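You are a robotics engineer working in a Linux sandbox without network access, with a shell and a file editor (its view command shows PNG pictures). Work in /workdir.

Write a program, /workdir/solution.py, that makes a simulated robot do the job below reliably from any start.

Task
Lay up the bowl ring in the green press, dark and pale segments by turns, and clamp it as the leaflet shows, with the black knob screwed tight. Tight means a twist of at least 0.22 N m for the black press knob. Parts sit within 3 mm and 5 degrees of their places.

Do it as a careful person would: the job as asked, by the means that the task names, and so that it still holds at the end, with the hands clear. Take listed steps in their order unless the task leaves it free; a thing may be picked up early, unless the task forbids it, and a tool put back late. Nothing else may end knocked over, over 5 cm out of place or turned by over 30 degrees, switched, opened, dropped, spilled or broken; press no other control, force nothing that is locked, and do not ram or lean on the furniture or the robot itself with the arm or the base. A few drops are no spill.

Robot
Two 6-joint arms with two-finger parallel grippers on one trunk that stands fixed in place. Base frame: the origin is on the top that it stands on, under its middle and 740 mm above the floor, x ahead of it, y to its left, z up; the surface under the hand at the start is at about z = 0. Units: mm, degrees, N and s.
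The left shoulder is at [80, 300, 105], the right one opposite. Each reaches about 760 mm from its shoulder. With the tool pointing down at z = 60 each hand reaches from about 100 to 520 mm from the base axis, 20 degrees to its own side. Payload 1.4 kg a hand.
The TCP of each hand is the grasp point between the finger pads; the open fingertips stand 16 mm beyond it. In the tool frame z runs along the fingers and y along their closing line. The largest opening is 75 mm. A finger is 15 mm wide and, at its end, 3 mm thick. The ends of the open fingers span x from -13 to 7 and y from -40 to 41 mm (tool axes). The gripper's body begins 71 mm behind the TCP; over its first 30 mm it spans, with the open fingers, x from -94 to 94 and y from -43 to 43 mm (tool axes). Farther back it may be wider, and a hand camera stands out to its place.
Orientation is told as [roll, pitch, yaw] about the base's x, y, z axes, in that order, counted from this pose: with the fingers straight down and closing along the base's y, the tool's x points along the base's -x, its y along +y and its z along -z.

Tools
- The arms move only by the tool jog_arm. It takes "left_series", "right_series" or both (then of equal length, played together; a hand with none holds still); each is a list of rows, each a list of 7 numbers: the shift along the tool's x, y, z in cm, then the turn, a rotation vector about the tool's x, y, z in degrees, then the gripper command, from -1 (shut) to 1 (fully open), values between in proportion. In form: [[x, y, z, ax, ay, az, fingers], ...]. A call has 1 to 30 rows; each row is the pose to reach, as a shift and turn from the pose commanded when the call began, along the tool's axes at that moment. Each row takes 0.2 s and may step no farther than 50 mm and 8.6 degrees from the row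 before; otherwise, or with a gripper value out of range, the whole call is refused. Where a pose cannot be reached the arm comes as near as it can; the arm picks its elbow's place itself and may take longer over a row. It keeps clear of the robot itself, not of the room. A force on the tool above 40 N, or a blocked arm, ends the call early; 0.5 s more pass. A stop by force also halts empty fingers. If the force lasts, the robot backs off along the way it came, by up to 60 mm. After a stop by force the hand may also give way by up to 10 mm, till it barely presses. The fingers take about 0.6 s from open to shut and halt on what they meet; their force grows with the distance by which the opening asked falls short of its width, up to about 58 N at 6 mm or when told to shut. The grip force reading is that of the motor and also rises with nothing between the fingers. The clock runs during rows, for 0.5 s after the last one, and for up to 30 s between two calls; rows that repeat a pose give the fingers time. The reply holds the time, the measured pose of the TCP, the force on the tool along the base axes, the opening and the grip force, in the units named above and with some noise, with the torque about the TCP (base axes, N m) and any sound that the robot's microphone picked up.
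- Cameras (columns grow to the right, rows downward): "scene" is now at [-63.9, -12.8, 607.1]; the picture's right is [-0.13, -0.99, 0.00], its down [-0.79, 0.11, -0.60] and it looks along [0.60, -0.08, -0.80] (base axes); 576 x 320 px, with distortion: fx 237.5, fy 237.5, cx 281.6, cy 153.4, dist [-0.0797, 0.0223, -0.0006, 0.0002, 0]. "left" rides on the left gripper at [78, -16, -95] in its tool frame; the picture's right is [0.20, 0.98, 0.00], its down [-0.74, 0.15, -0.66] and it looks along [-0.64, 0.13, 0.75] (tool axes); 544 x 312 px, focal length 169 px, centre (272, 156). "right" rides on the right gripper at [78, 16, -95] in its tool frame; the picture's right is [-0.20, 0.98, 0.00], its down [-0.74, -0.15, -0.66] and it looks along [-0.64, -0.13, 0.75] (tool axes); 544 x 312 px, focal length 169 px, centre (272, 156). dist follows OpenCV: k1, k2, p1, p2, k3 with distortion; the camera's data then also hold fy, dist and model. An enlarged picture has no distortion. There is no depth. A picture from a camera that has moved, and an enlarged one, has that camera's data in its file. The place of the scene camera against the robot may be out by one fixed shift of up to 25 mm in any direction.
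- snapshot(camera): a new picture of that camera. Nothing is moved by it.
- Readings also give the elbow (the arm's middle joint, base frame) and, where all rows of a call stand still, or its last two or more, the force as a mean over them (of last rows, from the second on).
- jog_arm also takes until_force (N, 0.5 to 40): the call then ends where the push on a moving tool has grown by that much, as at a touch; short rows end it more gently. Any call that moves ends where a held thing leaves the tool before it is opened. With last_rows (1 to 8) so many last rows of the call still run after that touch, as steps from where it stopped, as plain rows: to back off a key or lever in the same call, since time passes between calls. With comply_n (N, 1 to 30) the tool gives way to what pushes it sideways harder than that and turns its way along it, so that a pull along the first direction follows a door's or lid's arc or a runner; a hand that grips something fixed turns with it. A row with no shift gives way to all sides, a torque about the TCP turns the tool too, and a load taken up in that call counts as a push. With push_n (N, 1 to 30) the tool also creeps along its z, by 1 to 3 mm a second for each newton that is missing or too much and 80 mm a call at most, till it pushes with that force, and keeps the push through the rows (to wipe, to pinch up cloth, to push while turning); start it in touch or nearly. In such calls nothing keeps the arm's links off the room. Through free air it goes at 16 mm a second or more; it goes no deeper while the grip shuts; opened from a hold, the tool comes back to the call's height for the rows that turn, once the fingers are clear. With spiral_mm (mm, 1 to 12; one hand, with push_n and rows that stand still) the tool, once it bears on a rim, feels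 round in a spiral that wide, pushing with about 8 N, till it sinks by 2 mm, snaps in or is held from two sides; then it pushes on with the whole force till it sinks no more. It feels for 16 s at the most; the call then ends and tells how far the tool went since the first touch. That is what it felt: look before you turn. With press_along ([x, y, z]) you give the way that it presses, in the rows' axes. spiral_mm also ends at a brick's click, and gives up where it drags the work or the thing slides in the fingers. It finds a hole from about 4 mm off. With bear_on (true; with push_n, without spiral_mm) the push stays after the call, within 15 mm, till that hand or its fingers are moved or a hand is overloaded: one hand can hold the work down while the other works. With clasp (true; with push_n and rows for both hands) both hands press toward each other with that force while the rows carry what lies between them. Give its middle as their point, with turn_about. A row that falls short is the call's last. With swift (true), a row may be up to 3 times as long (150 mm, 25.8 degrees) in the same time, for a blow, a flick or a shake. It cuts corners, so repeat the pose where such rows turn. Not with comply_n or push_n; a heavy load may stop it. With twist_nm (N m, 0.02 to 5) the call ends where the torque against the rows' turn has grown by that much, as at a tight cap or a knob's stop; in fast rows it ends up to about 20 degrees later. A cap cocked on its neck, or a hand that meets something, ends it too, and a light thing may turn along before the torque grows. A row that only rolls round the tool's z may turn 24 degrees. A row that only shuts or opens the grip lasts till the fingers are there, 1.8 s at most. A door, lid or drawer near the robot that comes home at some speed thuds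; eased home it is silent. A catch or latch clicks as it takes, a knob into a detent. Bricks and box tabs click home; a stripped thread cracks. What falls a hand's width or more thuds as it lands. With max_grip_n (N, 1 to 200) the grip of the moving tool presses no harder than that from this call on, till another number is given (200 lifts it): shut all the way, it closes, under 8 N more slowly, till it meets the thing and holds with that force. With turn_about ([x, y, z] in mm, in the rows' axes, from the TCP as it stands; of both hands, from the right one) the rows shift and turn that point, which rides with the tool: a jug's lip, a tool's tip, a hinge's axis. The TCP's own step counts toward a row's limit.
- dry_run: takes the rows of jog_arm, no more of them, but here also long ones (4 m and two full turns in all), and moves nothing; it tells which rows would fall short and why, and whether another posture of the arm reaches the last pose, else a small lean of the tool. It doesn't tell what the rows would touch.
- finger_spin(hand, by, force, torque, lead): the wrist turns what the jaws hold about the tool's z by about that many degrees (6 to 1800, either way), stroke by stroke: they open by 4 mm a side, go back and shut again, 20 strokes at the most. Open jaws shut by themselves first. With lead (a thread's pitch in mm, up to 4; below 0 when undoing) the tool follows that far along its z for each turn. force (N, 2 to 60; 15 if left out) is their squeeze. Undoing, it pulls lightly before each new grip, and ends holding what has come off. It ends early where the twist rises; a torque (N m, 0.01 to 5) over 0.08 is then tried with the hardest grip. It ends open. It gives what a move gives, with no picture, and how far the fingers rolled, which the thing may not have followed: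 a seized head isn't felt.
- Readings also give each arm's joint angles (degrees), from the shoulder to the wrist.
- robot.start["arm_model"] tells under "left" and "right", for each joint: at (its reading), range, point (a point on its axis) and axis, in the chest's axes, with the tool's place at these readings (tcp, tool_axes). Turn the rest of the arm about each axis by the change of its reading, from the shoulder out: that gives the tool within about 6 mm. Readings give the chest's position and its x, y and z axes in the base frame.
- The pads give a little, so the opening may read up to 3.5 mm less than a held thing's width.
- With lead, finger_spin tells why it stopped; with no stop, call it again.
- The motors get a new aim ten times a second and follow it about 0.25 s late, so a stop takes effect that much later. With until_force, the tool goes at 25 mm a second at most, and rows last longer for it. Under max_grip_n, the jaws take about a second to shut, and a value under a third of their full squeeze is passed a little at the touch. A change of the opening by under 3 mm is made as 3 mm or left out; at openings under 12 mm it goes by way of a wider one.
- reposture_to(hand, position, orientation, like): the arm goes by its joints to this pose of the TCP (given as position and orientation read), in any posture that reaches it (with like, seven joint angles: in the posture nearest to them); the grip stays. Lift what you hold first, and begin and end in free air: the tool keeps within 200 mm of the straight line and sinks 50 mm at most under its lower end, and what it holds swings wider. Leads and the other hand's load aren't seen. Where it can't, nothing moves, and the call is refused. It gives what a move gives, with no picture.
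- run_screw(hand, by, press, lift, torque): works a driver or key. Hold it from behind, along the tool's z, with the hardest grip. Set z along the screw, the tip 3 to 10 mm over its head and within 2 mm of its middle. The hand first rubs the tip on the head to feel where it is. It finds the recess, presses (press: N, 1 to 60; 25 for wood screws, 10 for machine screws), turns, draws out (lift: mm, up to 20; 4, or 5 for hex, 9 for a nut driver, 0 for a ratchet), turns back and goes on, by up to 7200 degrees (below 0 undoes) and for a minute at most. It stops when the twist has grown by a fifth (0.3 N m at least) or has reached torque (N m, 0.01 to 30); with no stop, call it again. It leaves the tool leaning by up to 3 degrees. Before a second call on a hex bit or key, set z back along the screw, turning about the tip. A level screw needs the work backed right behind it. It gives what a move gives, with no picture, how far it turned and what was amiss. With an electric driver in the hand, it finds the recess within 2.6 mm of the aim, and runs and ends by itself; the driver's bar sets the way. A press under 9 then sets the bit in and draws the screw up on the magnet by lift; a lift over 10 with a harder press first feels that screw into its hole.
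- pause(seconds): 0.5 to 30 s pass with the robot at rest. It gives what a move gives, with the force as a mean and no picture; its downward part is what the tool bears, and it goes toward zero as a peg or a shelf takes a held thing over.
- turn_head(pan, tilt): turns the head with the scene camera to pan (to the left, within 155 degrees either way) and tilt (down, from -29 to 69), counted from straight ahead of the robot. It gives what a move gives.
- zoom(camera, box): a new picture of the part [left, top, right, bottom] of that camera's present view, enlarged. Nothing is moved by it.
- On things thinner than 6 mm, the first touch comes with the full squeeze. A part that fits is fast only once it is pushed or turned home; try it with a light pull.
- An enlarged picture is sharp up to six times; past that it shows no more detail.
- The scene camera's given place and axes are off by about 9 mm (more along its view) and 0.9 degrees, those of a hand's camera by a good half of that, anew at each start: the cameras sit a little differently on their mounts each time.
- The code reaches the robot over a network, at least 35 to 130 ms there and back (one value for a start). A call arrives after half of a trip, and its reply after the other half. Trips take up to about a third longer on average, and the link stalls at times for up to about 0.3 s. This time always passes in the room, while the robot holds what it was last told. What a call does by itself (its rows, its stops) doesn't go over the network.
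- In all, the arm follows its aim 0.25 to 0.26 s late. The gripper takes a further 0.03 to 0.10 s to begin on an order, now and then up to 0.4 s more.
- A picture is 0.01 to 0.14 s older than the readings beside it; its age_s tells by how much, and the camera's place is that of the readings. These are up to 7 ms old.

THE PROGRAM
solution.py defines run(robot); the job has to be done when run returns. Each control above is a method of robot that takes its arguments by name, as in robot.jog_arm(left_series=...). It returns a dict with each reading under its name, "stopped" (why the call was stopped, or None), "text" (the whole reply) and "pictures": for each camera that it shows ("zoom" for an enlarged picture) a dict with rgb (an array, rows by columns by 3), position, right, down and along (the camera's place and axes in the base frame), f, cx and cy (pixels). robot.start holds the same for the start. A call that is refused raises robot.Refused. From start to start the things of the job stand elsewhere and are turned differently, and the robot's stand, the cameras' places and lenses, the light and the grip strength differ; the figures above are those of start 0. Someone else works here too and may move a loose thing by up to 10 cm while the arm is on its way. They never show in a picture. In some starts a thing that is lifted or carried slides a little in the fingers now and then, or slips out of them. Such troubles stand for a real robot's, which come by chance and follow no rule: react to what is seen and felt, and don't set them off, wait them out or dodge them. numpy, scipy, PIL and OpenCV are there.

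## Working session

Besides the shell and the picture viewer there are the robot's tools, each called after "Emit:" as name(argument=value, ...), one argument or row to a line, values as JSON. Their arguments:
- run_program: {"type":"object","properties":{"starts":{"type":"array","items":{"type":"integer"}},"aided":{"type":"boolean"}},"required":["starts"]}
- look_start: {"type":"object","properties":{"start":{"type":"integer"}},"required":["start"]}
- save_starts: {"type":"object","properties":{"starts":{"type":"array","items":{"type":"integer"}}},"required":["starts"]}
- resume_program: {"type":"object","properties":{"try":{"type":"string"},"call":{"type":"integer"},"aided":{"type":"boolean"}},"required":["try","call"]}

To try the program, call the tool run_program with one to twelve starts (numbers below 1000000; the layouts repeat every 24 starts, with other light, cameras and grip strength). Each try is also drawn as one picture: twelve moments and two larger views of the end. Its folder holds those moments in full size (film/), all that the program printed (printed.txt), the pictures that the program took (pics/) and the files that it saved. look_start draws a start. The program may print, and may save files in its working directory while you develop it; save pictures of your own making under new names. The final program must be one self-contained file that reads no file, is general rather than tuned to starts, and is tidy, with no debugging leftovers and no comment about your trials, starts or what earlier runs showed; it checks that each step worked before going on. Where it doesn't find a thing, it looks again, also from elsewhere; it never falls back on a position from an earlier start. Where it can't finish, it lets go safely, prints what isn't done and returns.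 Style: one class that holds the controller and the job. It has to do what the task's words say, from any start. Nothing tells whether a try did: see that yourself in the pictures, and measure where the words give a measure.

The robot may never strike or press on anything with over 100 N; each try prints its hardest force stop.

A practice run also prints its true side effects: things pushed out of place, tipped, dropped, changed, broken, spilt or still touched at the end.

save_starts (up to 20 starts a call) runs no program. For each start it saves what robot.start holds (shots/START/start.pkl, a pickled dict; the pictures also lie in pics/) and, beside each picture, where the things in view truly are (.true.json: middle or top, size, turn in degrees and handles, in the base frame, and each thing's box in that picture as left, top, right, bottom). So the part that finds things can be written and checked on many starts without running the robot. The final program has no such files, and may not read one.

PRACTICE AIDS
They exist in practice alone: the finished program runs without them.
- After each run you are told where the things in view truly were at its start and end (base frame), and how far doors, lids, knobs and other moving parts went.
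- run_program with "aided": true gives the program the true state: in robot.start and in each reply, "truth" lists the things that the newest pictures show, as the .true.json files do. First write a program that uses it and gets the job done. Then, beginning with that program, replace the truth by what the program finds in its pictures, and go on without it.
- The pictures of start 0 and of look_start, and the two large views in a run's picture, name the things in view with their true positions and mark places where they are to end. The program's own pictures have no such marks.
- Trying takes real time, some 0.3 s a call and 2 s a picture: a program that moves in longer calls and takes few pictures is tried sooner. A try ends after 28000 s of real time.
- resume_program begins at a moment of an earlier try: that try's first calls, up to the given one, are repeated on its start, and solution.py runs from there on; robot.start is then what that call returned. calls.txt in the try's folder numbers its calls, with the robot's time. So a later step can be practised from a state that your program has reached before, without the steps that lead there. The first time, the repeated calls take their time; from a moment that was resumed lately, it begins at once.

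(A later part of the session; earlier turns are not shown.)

```bash
cd /workdir && awk '/^pale left \[ 334/,/^plate/' runs/027_start42/out.txt | cut -c1-130 | head -150
```

```text
pale left [ 334. -194.   27.] direct 3.3 28 323.0
  take pale 22 [ 0.2  0.3 -1.4  0.1  0.   0. ]
  load pale 0.77 71 [ 0.5 -0.5 -2.4 -0.4  0.7 -0.1]
  press True [-0.1 -0.5 -0.1 -0.1  0.1 -0. ]
    inside [ 0.1 -0.1  6.7]
    after [ 2.  -0.3  5.2]
    after [ 2.6 -0.4  5.2]
    after [ 5.6 -0.7  5. ]
    after [ 3.9 -1.4  5.4]
    after [ 5.7 -1.3  5. ]
  load pale 0.74 73 [-0.1  0.   0.4  0.1 -0.5  0. ]
  press True [-0.4 -0.6  0.3  0.2  0.   0.1]
    inside [-0.4 -1.   7.7]
    after [ 1.9 -0.9  4.9]
    after [ 3.1 -0.4  5. ]
    after [ 6.7 -1.   4.8]
    after [ 4.5 -1.9  4.9]
    after [ 6.9 -1.4  5. ]
  load pale 0.74 70 [ 0.1 -0.  -0.3  0.   0.8 -0.1]
  press True [ 0.1  0.2 -0.3 -0.1 -0.   0. ]
    inside [ 0.  -0.   9.4]
    after [1.7 1.3 5.1]
    after [3.2 1.8 5. ]
    after [6.4 0.9 4.9]
    after [ 3.8 -0.3  5.3]
    after [6.4 0.5 5.2]
Starting this step afresh: the segment does not go down into the trough.
  load pale 0.78 71 [ 0.1  0.   0.1 -0.1  0.2  0.1]
  down [ 0.5  0.5 -0.3 -0.3 -0.2 -0.1] 23
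  views 3 [-0.1  0.7  0.7 -0.7  0.2  0.7 -0.3 -0.6  0.7]
  review dark 0.87 258 [-0.1  1.   0.1] [-0.6 -0.   0.1]
  review dark 0.87 270 [0.3 0.2 0.2] [-0.   0.4 -0. ]
  review dark 0.81 307 [-0.   1.7  0.1] [ 0.1 -0.3  0.9]
  review dark 0.86 281 [ 0.5 -0.7  0. ] [ 0.3 -0.1 -0. ]
  review dark 0.81 243 [ 0.3 -0.3  0.2] [ 0.  -0.7 -0.4]
  review pale 0.94 234 [0.2 0.6 0. ] [ 0.   0.6 -0. ]
  review pale 0.91 219 [ 0.3 -0.3  0.1] [-0.2  0.1 -0.2]
  review pale 0.9 234 [ 0.1 -0.5  0.1] [ 0.1 -0.4 -1. ]
pale left [353. -12.  25.] direct 0.6 11 408.9
  take pale 22 [ 0.2 -0.1  1.5 -0.5  0.3  0. ]
  load pale 0.86 64 [-2.6 -0.4 -0.5  0.8 -0.3 -0.7]
  press True [ 0.5  0.5  0.2 -0.  -0.   0.2]
    inside [0.  0.6 6.8]
    after [-0.5 -0.   3.4]
    after [-0.4  0.1 -0.3]
pale left [252. -21.  12.] transfer 13.3 14 439.6
  take pale 22 [-0.4 -1.1 -0.1 -0.  -0.3  0.3]
  load pale 0.86 68 [-0.1 -0.4 -0.4  0.3  0.8  0.1]
  down [-1.6  2.5 -1.2  0.6  0.6  0. ] 63
pale left [318. -12.  26.] direct 0.3 4 471.2
  take pale 22 [-1.2  0.5  0.8  0.1  0.   0.1]
  load pale 0.84 64 [-2.9 -0.3 -0.3 -0.7 -0.8 -0.7]
  press True [-0.2 -0.3 -0.7 -0.4 -0.   0. ]
    inside [ 0.6 -0.3  8.5]
    after [1.6 0.6 4. ]
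    after [ 4.8 -0.4  3.8]
    after [ 8.6 -0.9  4.1]
    after [ 2.2 -0.9  4.2]
    after [ 8.8 -2.2  4.2]
  load pale 0.83 64 [ 0.2 -0.1 -0.8 -0.1  1.3 -0.1]
  press True [-0.1  0.  -0.1  0.3  0.1  0.1]
    inside [ 0.4 -1.   7.5]
    after [ 1.8 -1.8  4.9]
    after [ 5.2 -0.   4.4]
    after [9.2 1.3 4.1]
    after [5.  1.6 4.3]
    after [7.8 1.4 4. ]
  load pale 0.83 64 [ 0.1 -0.  -0.2 -0.   0.9 -0.1]
  press True [-0.5  0.   0.6 -0.1 -0.2  0. ]
    inside [ 0.4 -0.1  7.7]
    after [1.4 0.5 6.4]
    after [4.2 1.6 5.6]
    after [6.1 2.4 5.5]
    after [3.1 2.3 5.3]
    after [5.8 2.4 5. ]
Starting this step afresh: the segment does not go down into the trough.
  load pale 0.83 64 [ 0.  -0.   0.   0.1  0.   0. ]
  down [ 0.3  0.7 -1.6 -0.3 -0.1 -0. ] 5
  views 3 [-0.1  0.7  0.7 -0.7  0.2  0.7 -0.3 -0.6  0.7]
  review dark 0.88 256 [0.  1.2 0.2] [-0.5 -0.3  0.3]
  review dark 0.87 267 [0.3 0.2 0.2] [-0.1  0.8  0. ]
  review dark 0.88 257 [-0.1 -1.2 -0. ] [ 0.4  0.2 -0.8]
  review dark 0.89 233 [ 0.  -1.6  0. ] [ 0.1  0.1 -1.5]
  review dark 0.85 254 [ 0.3 -0.5  0.1] [ 0.2 -0.4 -0.4]
  review pale 0.93 233 [0.3 0.7 0.1] [-0.   0.5  0.2]
  review pale 0.92 230 [ 0.3 -0.4  0.1] [-0.2  0.3 -0.1]
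  review pale 0.94 233 [ 0.3 -0.9  0. ] [-0.   0.1 -0.5]
  review pale 0.9 230 [ 0.  -1.3  0. ] [ 0.4 -0.2 -1.1]
pale left [321. -14.  26.] direct 2.2 21 564.5
  take pale 22 [-1.2  0.5 -0.2  0.   0.2 -0.2]
  load pale 0.83 66 [-1.1 -0.3 -0.8 -1.   0.5 -0.3]
  press True [-2.3 -0.3  0.6  0.1 -0.3  0.3]
    inside [-0.2 -1.3  7.4]
    after [ 1.7 -0.4  5.8]
    after [2.9 0.1 5.9]
    after [ 6.1 -0.3  5.7]
    after [ 3.9 -1.3  5.7]
    after [ 6.  -0.9  5.6]
  load pale 0.82 66 [ 0.2 -0.1 -0.4 -0.2  0.6  0. ]
  press True [ 1.6 -0.2 -0.6 -0.1  0.3 -0.2]
    inside [ 0.1 -0.9  7. ]
    after [1.9 0.4 5.7]
    after [ 2.2 -0.1  5.6]
    after [4.8 0.4 5.2]
    after [ 3.1 -0.3  5.5]
    after [ 7.1 -1.1  5.2]
  load pale 0.81 65 [-0.   0.   0.1  0.1 -0.1  0. ]
  press True [-0.1 -0.1 -0.3 -0.1 -0.  -0. ]
    inside [-0.6 -0.7  6.7]
    after [0.5 0.1 5.2]
    after [ 2.2 -0.4  5. ]
    after [4.3 0.  5. ]
    after [ 2.4 -0.7  5. ]
    after [ 5.  -0.7  4.8]
Starting this step afresh: the segment does not go down into the trough.
  load pale 0.85 65 [-0.   0.   0.1  0.  -0.2 -0. ]
  down [ 1.6  0.3 -1.1 -0.7 -0.6  0.3] 20
  views 3 [-0.1  0.7  0.7 -0.7  0.2  0.7 -0.3 -0.6  0.7]
  review dark 0.88 254 [0.  1.1 0.1] [-0.7 -0.2  0.4]
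  review dark 0.89 265 [0.4 0.4 0.1] [ 0.1  0.6 -0. ]
  review dark 0.88 257 [-0.1 -1.2 -0. ] [ 0.4  0.2 -0.7]
  review dark 0.9 239 [ 0.  -1.6  0.1] [-0.   0.1 -1.4]
  review dark 0.86 252 [ 0.3 -0.5  0.1] [ 0.2 -0.3 -0.4]
  review pale 0.93 230 [0.2 0.8 0. ] [0.  0.5 0.2]
  review pale 0.92 217 [ 0.4 -0.3  0. ] [-0.3  0.4  0.1]
  review pale 0.94 229 [ 0.3 -0.9  0. ] [ 0.1 -0.  -0.5]
  review pale 0.91 239 [ 0.  -1.2  0.1] [ 0.5 -0.2 -1.1]
pale left [321. -14.  26.] direct 5.5 11 644.5
  take pale 22 [-1.4 -0.1  0.3 -0.1 -0.4  0. ]
  load pale 0.83 66 [ 0.2 -0.5 -2.4 -0.8 -1.4 -0.5]
  press True [-0.5 -0.4 -0.3 -0.3 -0.   0. ]
    inside [ 0.6 -0.5  6.7]
    after [1.7 0.1 5. ]
    after [2.4 0.1 5. ]
    after [7.  0.6 5.1]
    after [3.7 0.4 5.1]
    after [ 7.9 -0.2  5.2]
  load pale 0.82 67 [-0.2  0.1  0.5  0.2  0.2  0. ]
  press True [ 0.3  0.3  0.2  0.2 -0.1  0.1]
    inside [-0.8 -1.3  8.9]
    after [-0.5 -0.2 -0.2]
  views 3 [-0.1  0.7  0.7 -0.7  0.2  0.7 -0.3 -0.6  0.7]
  review dark 0.81 228 [0.2 0.2 0.1] [-0.3 -0.9 -0.3]
  review dark 0.87 266 [0.3 0.4 0. ] [ 0.   0.6 -0. ]
  review dark 0.88 252 [-0.1 -1.3  0.1] [ 0.3  0.1 -0.8]
  review dark 0.83 184 [-0.9  0.5  1. ] [-2.3  0.6 -1.7]
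  review dark 0.85 251 [ 0.3 -0.5  0.1] [ 0.3 -0.3 -0.4]
  review pale 0.93 232 [ 0.2  0.8 -0.1] [-0.1  0.6  0.2]
  review pale 0.92 219 [ 0.4 -0.3 -0. ] [-0.2  0.2  0.1]
  review pale 0.94 226 [ 0.3 -0.9  0.1] [ 0.2 -0.  -0.5]
```

```bash
cd /workdir && ls && wc -l src/*.py dev/final.py && cat mk.sh
```

```text
dev
mk.sh
mont.py
pics
runs
shots
solution.py
src
start0
tmp
tools_view.py
   144 src/10_geo.py
   125 src/20_solids.py
   284 src/30_vision.py
    80 src/40_grips.py
   526 src/50_class.py
   184 src/60_plan.py
   433 src/70_job.py
  1753 dev/final.py
  3529 total
#!/bin/sh
cd /workdir && cat src/10_geo.py src/20_solids.py src/30_vision.py src/40_grips.py src/50_class.py src/60_plan.py src/70_job.py > dev/job.py && grep -v '# dbg$' dev/job.py > dev/final.py && python -m py_compile dev/job.py dev/final.py && wc -l dev/job.py dev/final.py
```

```bash
cd /workdir && cat src/70_job.py
```

```text
    # --------------------------------------------------------------------------------- handling

    def _candidates(self, kind):
        """The likeliest loose parts of a kind, no more than are still wanted."""
        return sorted((part for part in self.loose if part.kind == kind), key=lambda part: -part.merit)[:self._missing(kind)]

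    def _look_at(self, arm, point, radius, kind):
        """Renew the loose parts round a point with a hand's camera, if the arm can get a view of it."""
        for distance in (230, 300, 380):
            choices = np.array(self._viewpoints(arm, point, distance, 30))
            if len(choices):
                slant = tilt(unit((self._tool(arm, choices) @ arm.mount)[:, :3, 3] - point))
                arm.grip = 75.0
                self._travel(arm, choices[np.argmin(slant + 0.3 * abs(choices - arm.joints).max(1))], hold=4)
                self._inspect(arm, point, radius, kind)
                return

    def _find(self, kind):
        """Loose parts of a kind. If none is known, look with the scene camera and then with the hands."""
        for offset in (0, -35):
            if not self._candidates(kind):
                self._survey()
            patches = [self.board[:3, 3] + [x + offset, y + offset, 20] for x in (-140, 90) for y in (-340, -110, 110, 340)]
            for patch in sorted(patches, key=lambda patch: -abs(patch[1])):
                if not self._candidates(kind):
                    arm = min(self.arms, key=lambda arm: norm(SHOULDER[arm.side] - patch) - 150 * (arm is self.main))
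                    self._calibrate(arm)
                    self._look_at(arm, patch, 130, kind)
        if not self._candidates(kind):
            raise RuntimeError(f'no {NAMES[kind]} was found')
        return self._candidates(kind)

    def _approach(self, kind):
        """Choose a part and a grip and bring the hand over it. The plan rests on a look from there."""
        parts, watcher = self._find(kind), None
        for looks in range(5):
            plan = self._plan(parts, self._places(kind), looks)
            if plan is None:
                self.loose = [part for part in self.loose if not any(part is other for other in parts)]
                raise InterruptedError(f'no way to take the {NAMES[kind]} as it was seen')
            arm, spot = plan.arm, plan.part.T[:3, 3]
            if len(arm.sightings) < 4:
                self._calibrate(arm)
                return self._approach(kind)
            hover = self._raised(arm, plan.tool, 30, back=25)
            if arm is watcher and abs(hover - arm.joints).max() < 12 * looks ** 2:
                return plan
            arm.grip = 75.0
            self._travel(arm, hover, hold=3)
            if plan.part.seen and self._in_press(spot):  # measured against the press already
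                self._sight_press(arm, self._press_view(arm))
                return plan
            arm.fix = np.eye(4)
            self._inspect(arm, spot, SOLIDS[kind].radius + 30, kind)
            parts = [part for part in self.loose if part.kind == kind and part.seen and norm(part.T[:3, 3] - spot) < 35]
            if not parts:
                self.loose = [part for part in self.loose if part is not plan.part]
                self.tried.append(plan.tool)
                self._look_at(arm, spot, 130, kind)
                raise InterruptedError(f'the {NAMES[kind]} is not where it was')
            watcher = arm
        raise InterruptedError(f'no steady view of the {NAMES[kind]}')

    def _take(self, plan):
        """Pinch a part as planned and lift it."""
        arm, tip = plan.arm, shift(TIP * Z)
        before = self._raised(arm, plan.tool, 6, back=20)
        arm.grip = min(75.0, plan.opening)
        self.tried.append(plan.tool)
        self._travel(arm, before, hold=1)
        self._settle(arm, self._tool(arm, before), tip, (3, 6, 3), tries=3)
        self._glide(arm, plan.tool, hold=1)
        self._settle(arm, plan.tool, tip, (1.6, 1.6, 2), tries=6)
        miss = difference(plan.tool @ tip, self._tool(arm) @ tip)
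        print('  take', plan.part.kind, plan.width, miss)  # dbg
        self.loose = [part for part in self.loose if part is not plan.part]
        if norm(miss[:2]) < 4 and -4 < miss[2] < 7:
            self._set_grip(arm, 0, rows=4)
        if abs(arm.opening - plan.width + 1.5) > 4.5 or arm.grip:
            print('  opening', arm.opening)  # dbg
            self._let_go(arm, plan.opening)
            self._look_at(arm, plan.part.T[:3, 3], 130, plan.part.kind)
            raise InterruptedError(f'the fingers missed the {NAMES[plan.part.kind]}')
        off = difference(inv(self._tool(arm)) @ plan.tool @ plan.held, plan.held) * [1, 0, 1, 0, 1, 0]
        arm.load = Record(kind=plan.part.kind, T=plan.part.T, width=arm.opening, held=nudged(plan.held, off))
        if plan.part.kind == 'plate' and self.plate_rest is None:
            self.plate_rest = plan.part.T
        self._glide(arm, shift(30 * Z) @ self._tool(arm))
        self._check_load(arm)

    @staticmethod
    def _check_load(arm):
        if arm.opening < arm.load.width - 6:
            raise InterruptedError(f'the {NAMES[arm.load.kind]} slipped out of the fingers')

    def _let_go(self, arm, opening):
        """Take the strain off, open the fingers and draw them away."""
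        arm.load = None
        self._steer(arm, [arm.joints])
        self._set_grip(arm, opening)
        tool = self._tool(arm)
        if abs(tool[2, 1]) > 0.5:  # one finger lies under the part
            self._glide(arm, shift(-25 * unit(tool[:3, 2] * [1, 1, 0]) - 2 * Z) @ tool)
        self._glide(arm, shift(22 * Z) @ self._tool(arm) @ shift(-8 * Z))

    def _sight_load(self, arm):
        """Measure how the part sits in the fingers. Returns its pose as the camera has it."""
        self._check_load(arm)
        load = arm.load
        middle = (self._tool(arm) @ load.held)[:3, 3]
        view = self._hand_view(arm, np.vstack([self._around(middle + up * Z, SOLIDS[load.kind].radius + 4) for up in (-10, 10)]))
        tool = self._tool(arm)
        fit = fit_held(view, load.kind, tool, load.held)
        print('  load', load.kind, round(fit.support, 2), fit.count, difference(inv(tool) @ fit.T, load.held))  # dbg
        if fit.support < 0.4:
            raise InterruptedError(f'the {NAMES[load.kind]} does not sit in the fingers as it should')
        load.held = inv(tool) @ fit.T
        return inv(view.T) @ fit.T

    def _press_view(self, arm):
        centre = self.press[:3, 3]
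        return self._hand_view(arm, np.vstack([self._around(centre + PRESS_FLOOR * Z, PRESS_RADIUS), centre + (STUD_TOP + 8) * Z]))

    def _sight_both(self, arm):
        """Measure the load and the press from one stand of the hand, so that its own errors cancel."""
        in_camera = self._sight_load(arm)
        view = self._press_view(arm)
        view.blockers.append((OPAQUE[arm.load.kind], view.T @ in_camera))
        before, count = view.T, len(arm.sightings)  # dbg
        self._sight_press(arm, view)
        print('  press', len(arm.sightings) > count, difference(view.T, before))  # dbg
        arm.load.held = nudged(arm.mount, arm.model[6:12]) @ in_camera

    def _set_down(self, arm):
        """Put the load on a free spot of the board, after a look at that spot."""
        load, looked_at = arm.load, None
        for _ in range(4):
            rest = self._plan_rest(arm, load, load.held[None], [load.width], np.zeros(1), arm.joints[5:])
            if not rest:
                raise RuntimeError(f'there is no room to set the {NAMES[load.kind]} down')
            _, tool, final, _ = rest
            if looked_at is not None and norm(final[:3, 3] - looked_at) < 25:
                break
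            self._travel(arm, self._raised(arm, tool, 55), hold=3)
            self._check_load(arm)
            looked_at = final[:3, 3]
            self._inspect(arm, looked_at, SOLIDS[load.kind].radius + 50, None)
        with suppress(InterruptedError):
            self._sight_load(arm)
        _, tool, final, _ = self._plan_rest(arm, load, load.held[None], [load.width], np.zeros(1), arm.joints[5:]) or rest
        self._travel(arm, self._raised(arm, tool, 18))
        self._glide(arm, shift(3 * Z) @ tool, hold=1)
        self._lean(arm, min(self._tool(arm)[2, 3] - tool[2, 3], 8) + 8)
        print('  down', difference(tool, self._tool(arm)), round(tilt(-tool[:3, 2])))  # dbg
        self._check_load(arm)
        if self._tool(arm)[2, 3] > tool[2, 3] + 11:
            raise InterruptedError('something lies in the way')
        self._let_go(arm, load.width + (11 if abs(tool[2, 1]) > 0.5 else 16))
        self.loose.append(Record(kind=load.kind, T=final, merit=GOOD_MERIT[load.kind], seen=False))
        self.transfers += 1

    def _lean(self, arm, depth, aside=np.zeros(3)):
        """Aim the load so much lower by the shoulder, and aside by the wrist. What it meets holds it back softly."""
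        J = jacobian(lambda q: self._tool(arm, q) @ arm.load.held, arm.joints)[[0, 1, 5], 3:]
        change = np.r_[0, 0, 0, solve(J.T @ J + 0.05 * np.eye(3), J.T @ aside)] + self._dip(arm, self._tool(arm), depth)
        lead = self._friction(arm, arm.joints) * np.sign(change) * ramp(abs(change), 0.1, 0.25)
        self._steer(arm, [arm.joints + change + lead], hold=1)

    def _goal(self, arm, place):
        """The tool's pose that has the load at a place, as it now sits in the fingers."""
        kind, held = arm.load.kind, arm.load.held
        tools = self._tools_at(kind, place, held)
        joints = self._joints_for(arm, tools)
        costs = self._place_costs(arm, kind, tools) + abs(joints[:, 5] - arm.joints[5]) / 100
        index, _ = self._cheapest(costs, lambda i: 0 if self._room(arm, tools[i], arm.load.width + 6) > -1 else np.inf)
        if index is None:
            raise InterruptedError(f'the {NAMES[kind]} cannot go to its place in this grip')
        return tools[index]

    def _seat(self, arm, place):
        """Seat the segment in the hand in the press's trough.

        It comes down just inside its place, on the low inner step, and slides outward till it drops
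        in against the higher rim. Between neighbours it first comes in from outside, like a wedge.
        """
        outward, load = place[:3, 0], arm.load
        between = any(norm((part.T - place)[:2, 3]) < 55 for part in self.placed + self.loose)

        def miss():
            return difference(self._tool(arm) @ load.held, goal @ load.held)[:3] @ place[:3, :3]

        for allowed in (1.4, 1.4, 2.2):
            self._travel(arm, self._raised(arm, shift(18 * between * outward) @ self._goal(arm, place), 32), hold=4)
            self._sight_both(arm)
            goal = self._goal(arm, place)
            inside = self._tool(arm, self._joints_for(arm, shift(2 * Z - 0.6 * outward) @ goal) + self._dip(arm, goal, -6))
            if between:
                self._settle(arm, shift(18 * outward + 24 * Z) @ inside, load.held, (2.5, 8, 2), tries=3)
                self._glide(arm, shift(18 * outward) @ inside, hold=1)
                self._settle(arm, shift(18 * outward) @ inside, load.held, (1.5, 1.5, 1.2), tries=4)
            if not between or miss()[2] < 13:
                self._glide(arm, inside, hold=1)
                self._settle(arm, inside, load.held, (0.8 if between else 0.6, 2, 1), tries=4 if between else 6)
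                print('    inside', miss())  # dbg
                self._lean(arm, min(miss()[2], 11) + 2.5)
                for push in (4, 9, 14, -6, 14):
                    out, aside, up = miss()
                    if up > 7:
                        break
                    self._lean(arm, up + 2, (push - out) * outward - aside * place[:3, 1])
                    print('    after', miss())  # dbg
                    if miss()[2] < 1.4 and push > 0:
                        break
            self._check_load(arm)
            if miss()[2] < allowed:
                break
            self._glide(arm, shift(30 * Z) @ self._tool(arm))
        else:
            self.ring_checked = False
            raise InterruptedError('the segment does not go down into the trough')
        self._let_go(arm, 32)
        self._note_placed(load.kind, place)
        self.ring_checked = bool(self._missing(load.kind))

    def _note_placed(self, kind, place):
        self.placed.append(Record(kind=kind, T=place))
        self.transfers, self.tried = 0, []

    def _review(self):
        """Look at the ring from three sides. Segments that do not sit in the trough count as loose again."""
        arm, target, views, been = self.main, self.press[:3, 3] + PRESS_FLOOR * Z, [], [Z]
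        arm.grip = 75.0
        choices = np.array([joints for distance in (220, 280) for joints in self._viewpoints(arm, target, distance, 25)])
        sides = (self._tool(arm, choices) @ arm.mount)[:, :3, 3] - target
        for _ in range(3):
            novelty = norm(unit(sides)[:, None] - been, axis=2).min(1).clip(0, 0.75)
            best = np.argmax(novelty - abs(choices - arm.joints).max(1) / 1000 - norm(sides, axis=1) / 600)
            been.append(unit(sides[best]))
            self._travel(arm, choices[best], hold=4)
            view = self._press_view(arm)
            if self._sight_press(arm, view):
                view.blockers += [(PRESS, self.press)] + [(SEGMENT, part.T) for part in self.placed]
                views.append(view)
        print('  views', len(views), np.array(been[1:]).ravel())  # dbg
        if len(views) < 2:
            raise InterruptedError('the ring could not be made out')
        seated = []
        for part in self.placed:
            others = [Record(**vars(view) | {'blockers': [b for b in view.blockers if b[1] is not part.T]}) for view in views]
            fit = fit_pose(others, SEGMENT, part.T, [2, 2, 2, 6, 6, 4], [6, 3, 2.5, 2.5])
            error = difference(fit.T, part.T)
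            print('  review', part.kind, round(fit.support, 2), fit.count, error[:3] @ part.T[:3, :3], error[3:] @ part.T[:3, :3])  # dbg
            if fit.support > 0.6 and norm(error[:2]) < 2.8 and error[2] < 1.3 and norm(error[3:]) < 3.5:
                seated.append(part)
            else:
                print('  FLAGGED')  # dbg
                self.loose.append(Record(kind=part.kind, T=fit.T, merit=2, seen=fit.support > 0.6))
        self.placed, self.ring_checked = seated, True

    def _find_stud(self, arm, place):
        """Set the hole of the part in the hand on the stud's tip. Returns the pose in which it is to end.

        The joints have more play than the hole has round the tip, so the last word is the camera's.
        """
        load, top = arm.load, self._stack_height()
        self._travel(arm, self._raised(arm, shift((STUD_TOP + 8 - top) * Z) @ self._goal(arm, place), 12), hold=4)
        self._sight_both(arm)
        seat = self._goal(arm, place) @ load.held
        mouth = inv(seat) @ shift([*place[:2, 3], top])

        def miss():
            return (self._tool(arm) @ load.held @ mouth)[:3, 3] - [*place[:2, 3], STUD_TOP]

        self._glide(arm, shift((STUD_TOP + 5 - top) * Z) @ seat @ inv(load.held), hold=1)
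        for aside in np.vstack([[0, 0], [0, 0], polygon(1.4, 4), polygon(2.4, 6, 30)]):
            for _ in range(4):
                above = shift([*aside, STUD_TOP + 4 - top]) @ seat @ inv(load.held)
                self._settle(arm, above, load.held @ mouth, (0.4, 2, 5), tries=5)
                before = miss()  # dbg
                self._sight_both(arm)
                print('    aimed', aside, before, miss())  # dbg
                if norm(miss()[:2] - aside) < 0.7:
                    break
            self._lean(arm, miss()[2] + 7)
            print('    leaned', miss())  # dbg
            if miss()[2] < -2.5:
                return seat
            self._lean(arm, -4)
        raise InterruptedError(f'the {NAMES[load.kind]} did not find the stud')

    def _thread(self, arm, place):
        """Slide the plate or the collar in the hand down the stud."""
        load, seat = arm.load, self._find_stud(arm, place)
        for depth in (1, 6, 12):
            self._glide(arm, shift(-depth * Z) @ seat @ inv(load.held), hold=1)
            self._lean(arm, 5)
            self._check_load(arm)
            print('    lowered', difference(self._tool(arm) @ load.held, seat))  # dbg
            if (self._tool(arm) @ load.held)[2, 3] < seat[2, 3] + 6:
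                break
        else:
            self._glide(arm, shift((STUD_TOP + 8 - self._stack_height()) * Z) @ seat @ inv(load.held))
            raise InterruptedError(f'the {NAMES[load.kind]} does not slide down the stud')
        self._let_go(arm, load.width + 16)
        self._note_placed(load.kind, place)
        self._glide(arm, shift(25 * Z) @ self._tool(arm))

    def _swing(self, arm, height, way):
        """The joint angles that swing the hand round the stud, clockwise for way 1, in steps of
        7.5 degrees and as far as they go. The knob in its grip is at the given height."""
        knob = self._tool(arm) @ arm.load.held
        yaws = np.degrees(np.arctan2(knob[1, 0], knob[0, 0])) - way * 7.5 * np.arange(33)
        joints = self._joints_for(arm, shift([*self.press[:2, 3], height]) @ turn(np.outer(yaws, Z)) @ inv(arm.load.held))
        return joints[:1 + np.cumprod(leeway(joints[1:]) > -1).sum()]

    def _stroke(self, arm, height):
        """Turn the knob in the fingers as far as the wrist goes, or till it is tight. Returns the angle.

        The twist is read at rest, between short moves.
        """
        path, start = self._swing(arm, height, 1)[1:], self._tool(arm)
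        while len(path) and arm.twist < TIGHTENING:
            steps = 6 if arm.twist < 0.17 else 2
            self._follow(arm, path[:steps])
            path = path[steps:]
        return (30 - difference(self._tool(arm), start)[5]) % 360 - 30

    def _screw(self, arm, place):
        """Screw down the knob, which the hand holds on the stud's tip, stroke by stroke."""
        load, travel, turned = arm.load, THREAD_TOP - self._stack_height(), 0
        load.held = load.held @ turn(np.degrees(np.arctan2(-load.held[1, 0], load.held[1, 1])) * Z)
        for _ in range(70):
            height = place[2, 3] + max(0, travel - THREAD_PITCH * turned / 360)
            try:
                turned += self._stroke(arm, height - (3 if turned < 400 else 1))
                print('    stroke', round(turned), arm.twist, arm.joints, arm.opening, self.robot.t)  # dbg
                if arm.twist >= TIGHTENING:
                    break
                self._set_grip(arm, 68)
                load.held = pose(DOWN, [-6, 0, 1])
                back = self._swing(arm, height, -1)
                self._follow(arm, back[:1 + (len(back) - 1) // 8 * 8], hold=1)  # its six lobes repeat every 8 steps
                self._set_grip(arm, 0, rows=2)
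            except InterruptedError as trouble:
                print(f'Turning on: {trouble}.')
                self._get_in_step(arm)
        tight = arm.twist >= TIGHTENING
        self._let_go(arm, 68)
        self._glide(arm, shift(25 * Z) @ self._tool(arm))
        if not tight or turned < 0.7 * 360 * travel / THREAD_PITCH:
            raise RuntimeError('the knob did not screw down tight')
        self._note_placed('knob', place)

    def _empty_hand(self, arm):
        """Set down what a hand still holds, or look for what it has lost."""
        if arm.load:
            self._get_in_step(arm)
            self._set_grip(arm, 0)
            if arm.opening > arm.load.width - 6:
                self._glide(arm, shift(30 * Z) @ self._tool(arm))
                self._set_down(arm)
            else:
                self._let_go(arm, 20)
                self._survey()

    def _lower_load(self, arm):
        """The last resort: lower what a hand still holds onto what lies under it, and let go."""
        if arm.load:
            self._get_in_step(arm)
            T = self._tool(arm) @ arm.load.held
            self._glide(arm, shift((self._ground(T[:3, 3]) - lowest(SOLIDS[arm.load.kind], T)) * Z) @ self._tool(arm))
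            self._let_go(arm, arm.load.width + 16)

    def mark(self, label):  # dbg
        pass  # dbg
  # dbg
    def _step(self, kind):
        """Bring one part of a kind to its place, or into a better position for that."""
        for arm in self.arms:
            self._empty_hand(arm)
        if self.main is None:
            self._find_board()
            self._balance_colours()
            self.main = min(self.arms, key=lambda arm: norm(SHOULDER[arm.side][:2] - self.press[:2, 3]))
            self._survey()
        self._calibrate(self.main)
        if not self.ring_checked:
            self._review()
            return
        plan = self._approach(kind)
        print(kind, plan.arm.side, plan.part.T[:3, 3].round(), 'direct' if plan.place is not None else 'transfer', round(plan.cost, 1), round(tilt(-plan.tool[:3, 2])), getattr(self.robot, 't', 0))  # dbg
        self._take(plan)
        if plan.place is None:
            self._set_down(plan.arm)
        elif SOLIDS[kind] is SEGMENT:
            self._seat(plan.arm, plan.place)
        elif kind == 'knob':
            self._find_stud(plan.arm, plan.place)
            self.mark('onknob')  # dbg
            self._screw(plan.arm, plan.place)
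        else:
            self._thread(plan.arm, plan.place)

    def _assemble(self):
        """Bring the parts to their places in the leaflet's order."""
        for _ in range(60):
            kind = next(filter(self._missing, SOLIDS), None)
            if kind is None:
                return
            try:
                self.mark(kind)  # dbg
                self._step(kind)
            except (InterruptedError, self.robot.Refused) as trouble:
                print(f'Starting this step afresh: {trouble}.')
        raise RuntimeError('too many steps went amiss')

    def do(self):
        """Do the job, leave both hands empty and clear, and tell what is not done."""
        try:
            self._assemble()
        except Exception as trouble:  # whatever it was, the hands have to let go and get clear
            print(f'Giving up: {trouble}.')
            __import__('traceback').print_exc(file=__import__('sys').stdout)  # dbg
        for arm in self.arms:
            for step in (self._empty_hand, self._lower_load, self._park):
                with suppress(Exception):
                    step(arm)
        undone = [f'{self._missing(kind)} x {NAMES[kind]}' for kind in SOLIDS if self._missing(kind)]
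        print('Not done: ' + ', '.join(undone) + '.' if undone else 'The ring is laid up and clamped.')


def run(robot):
    BowlRingJob(robot).do()
```

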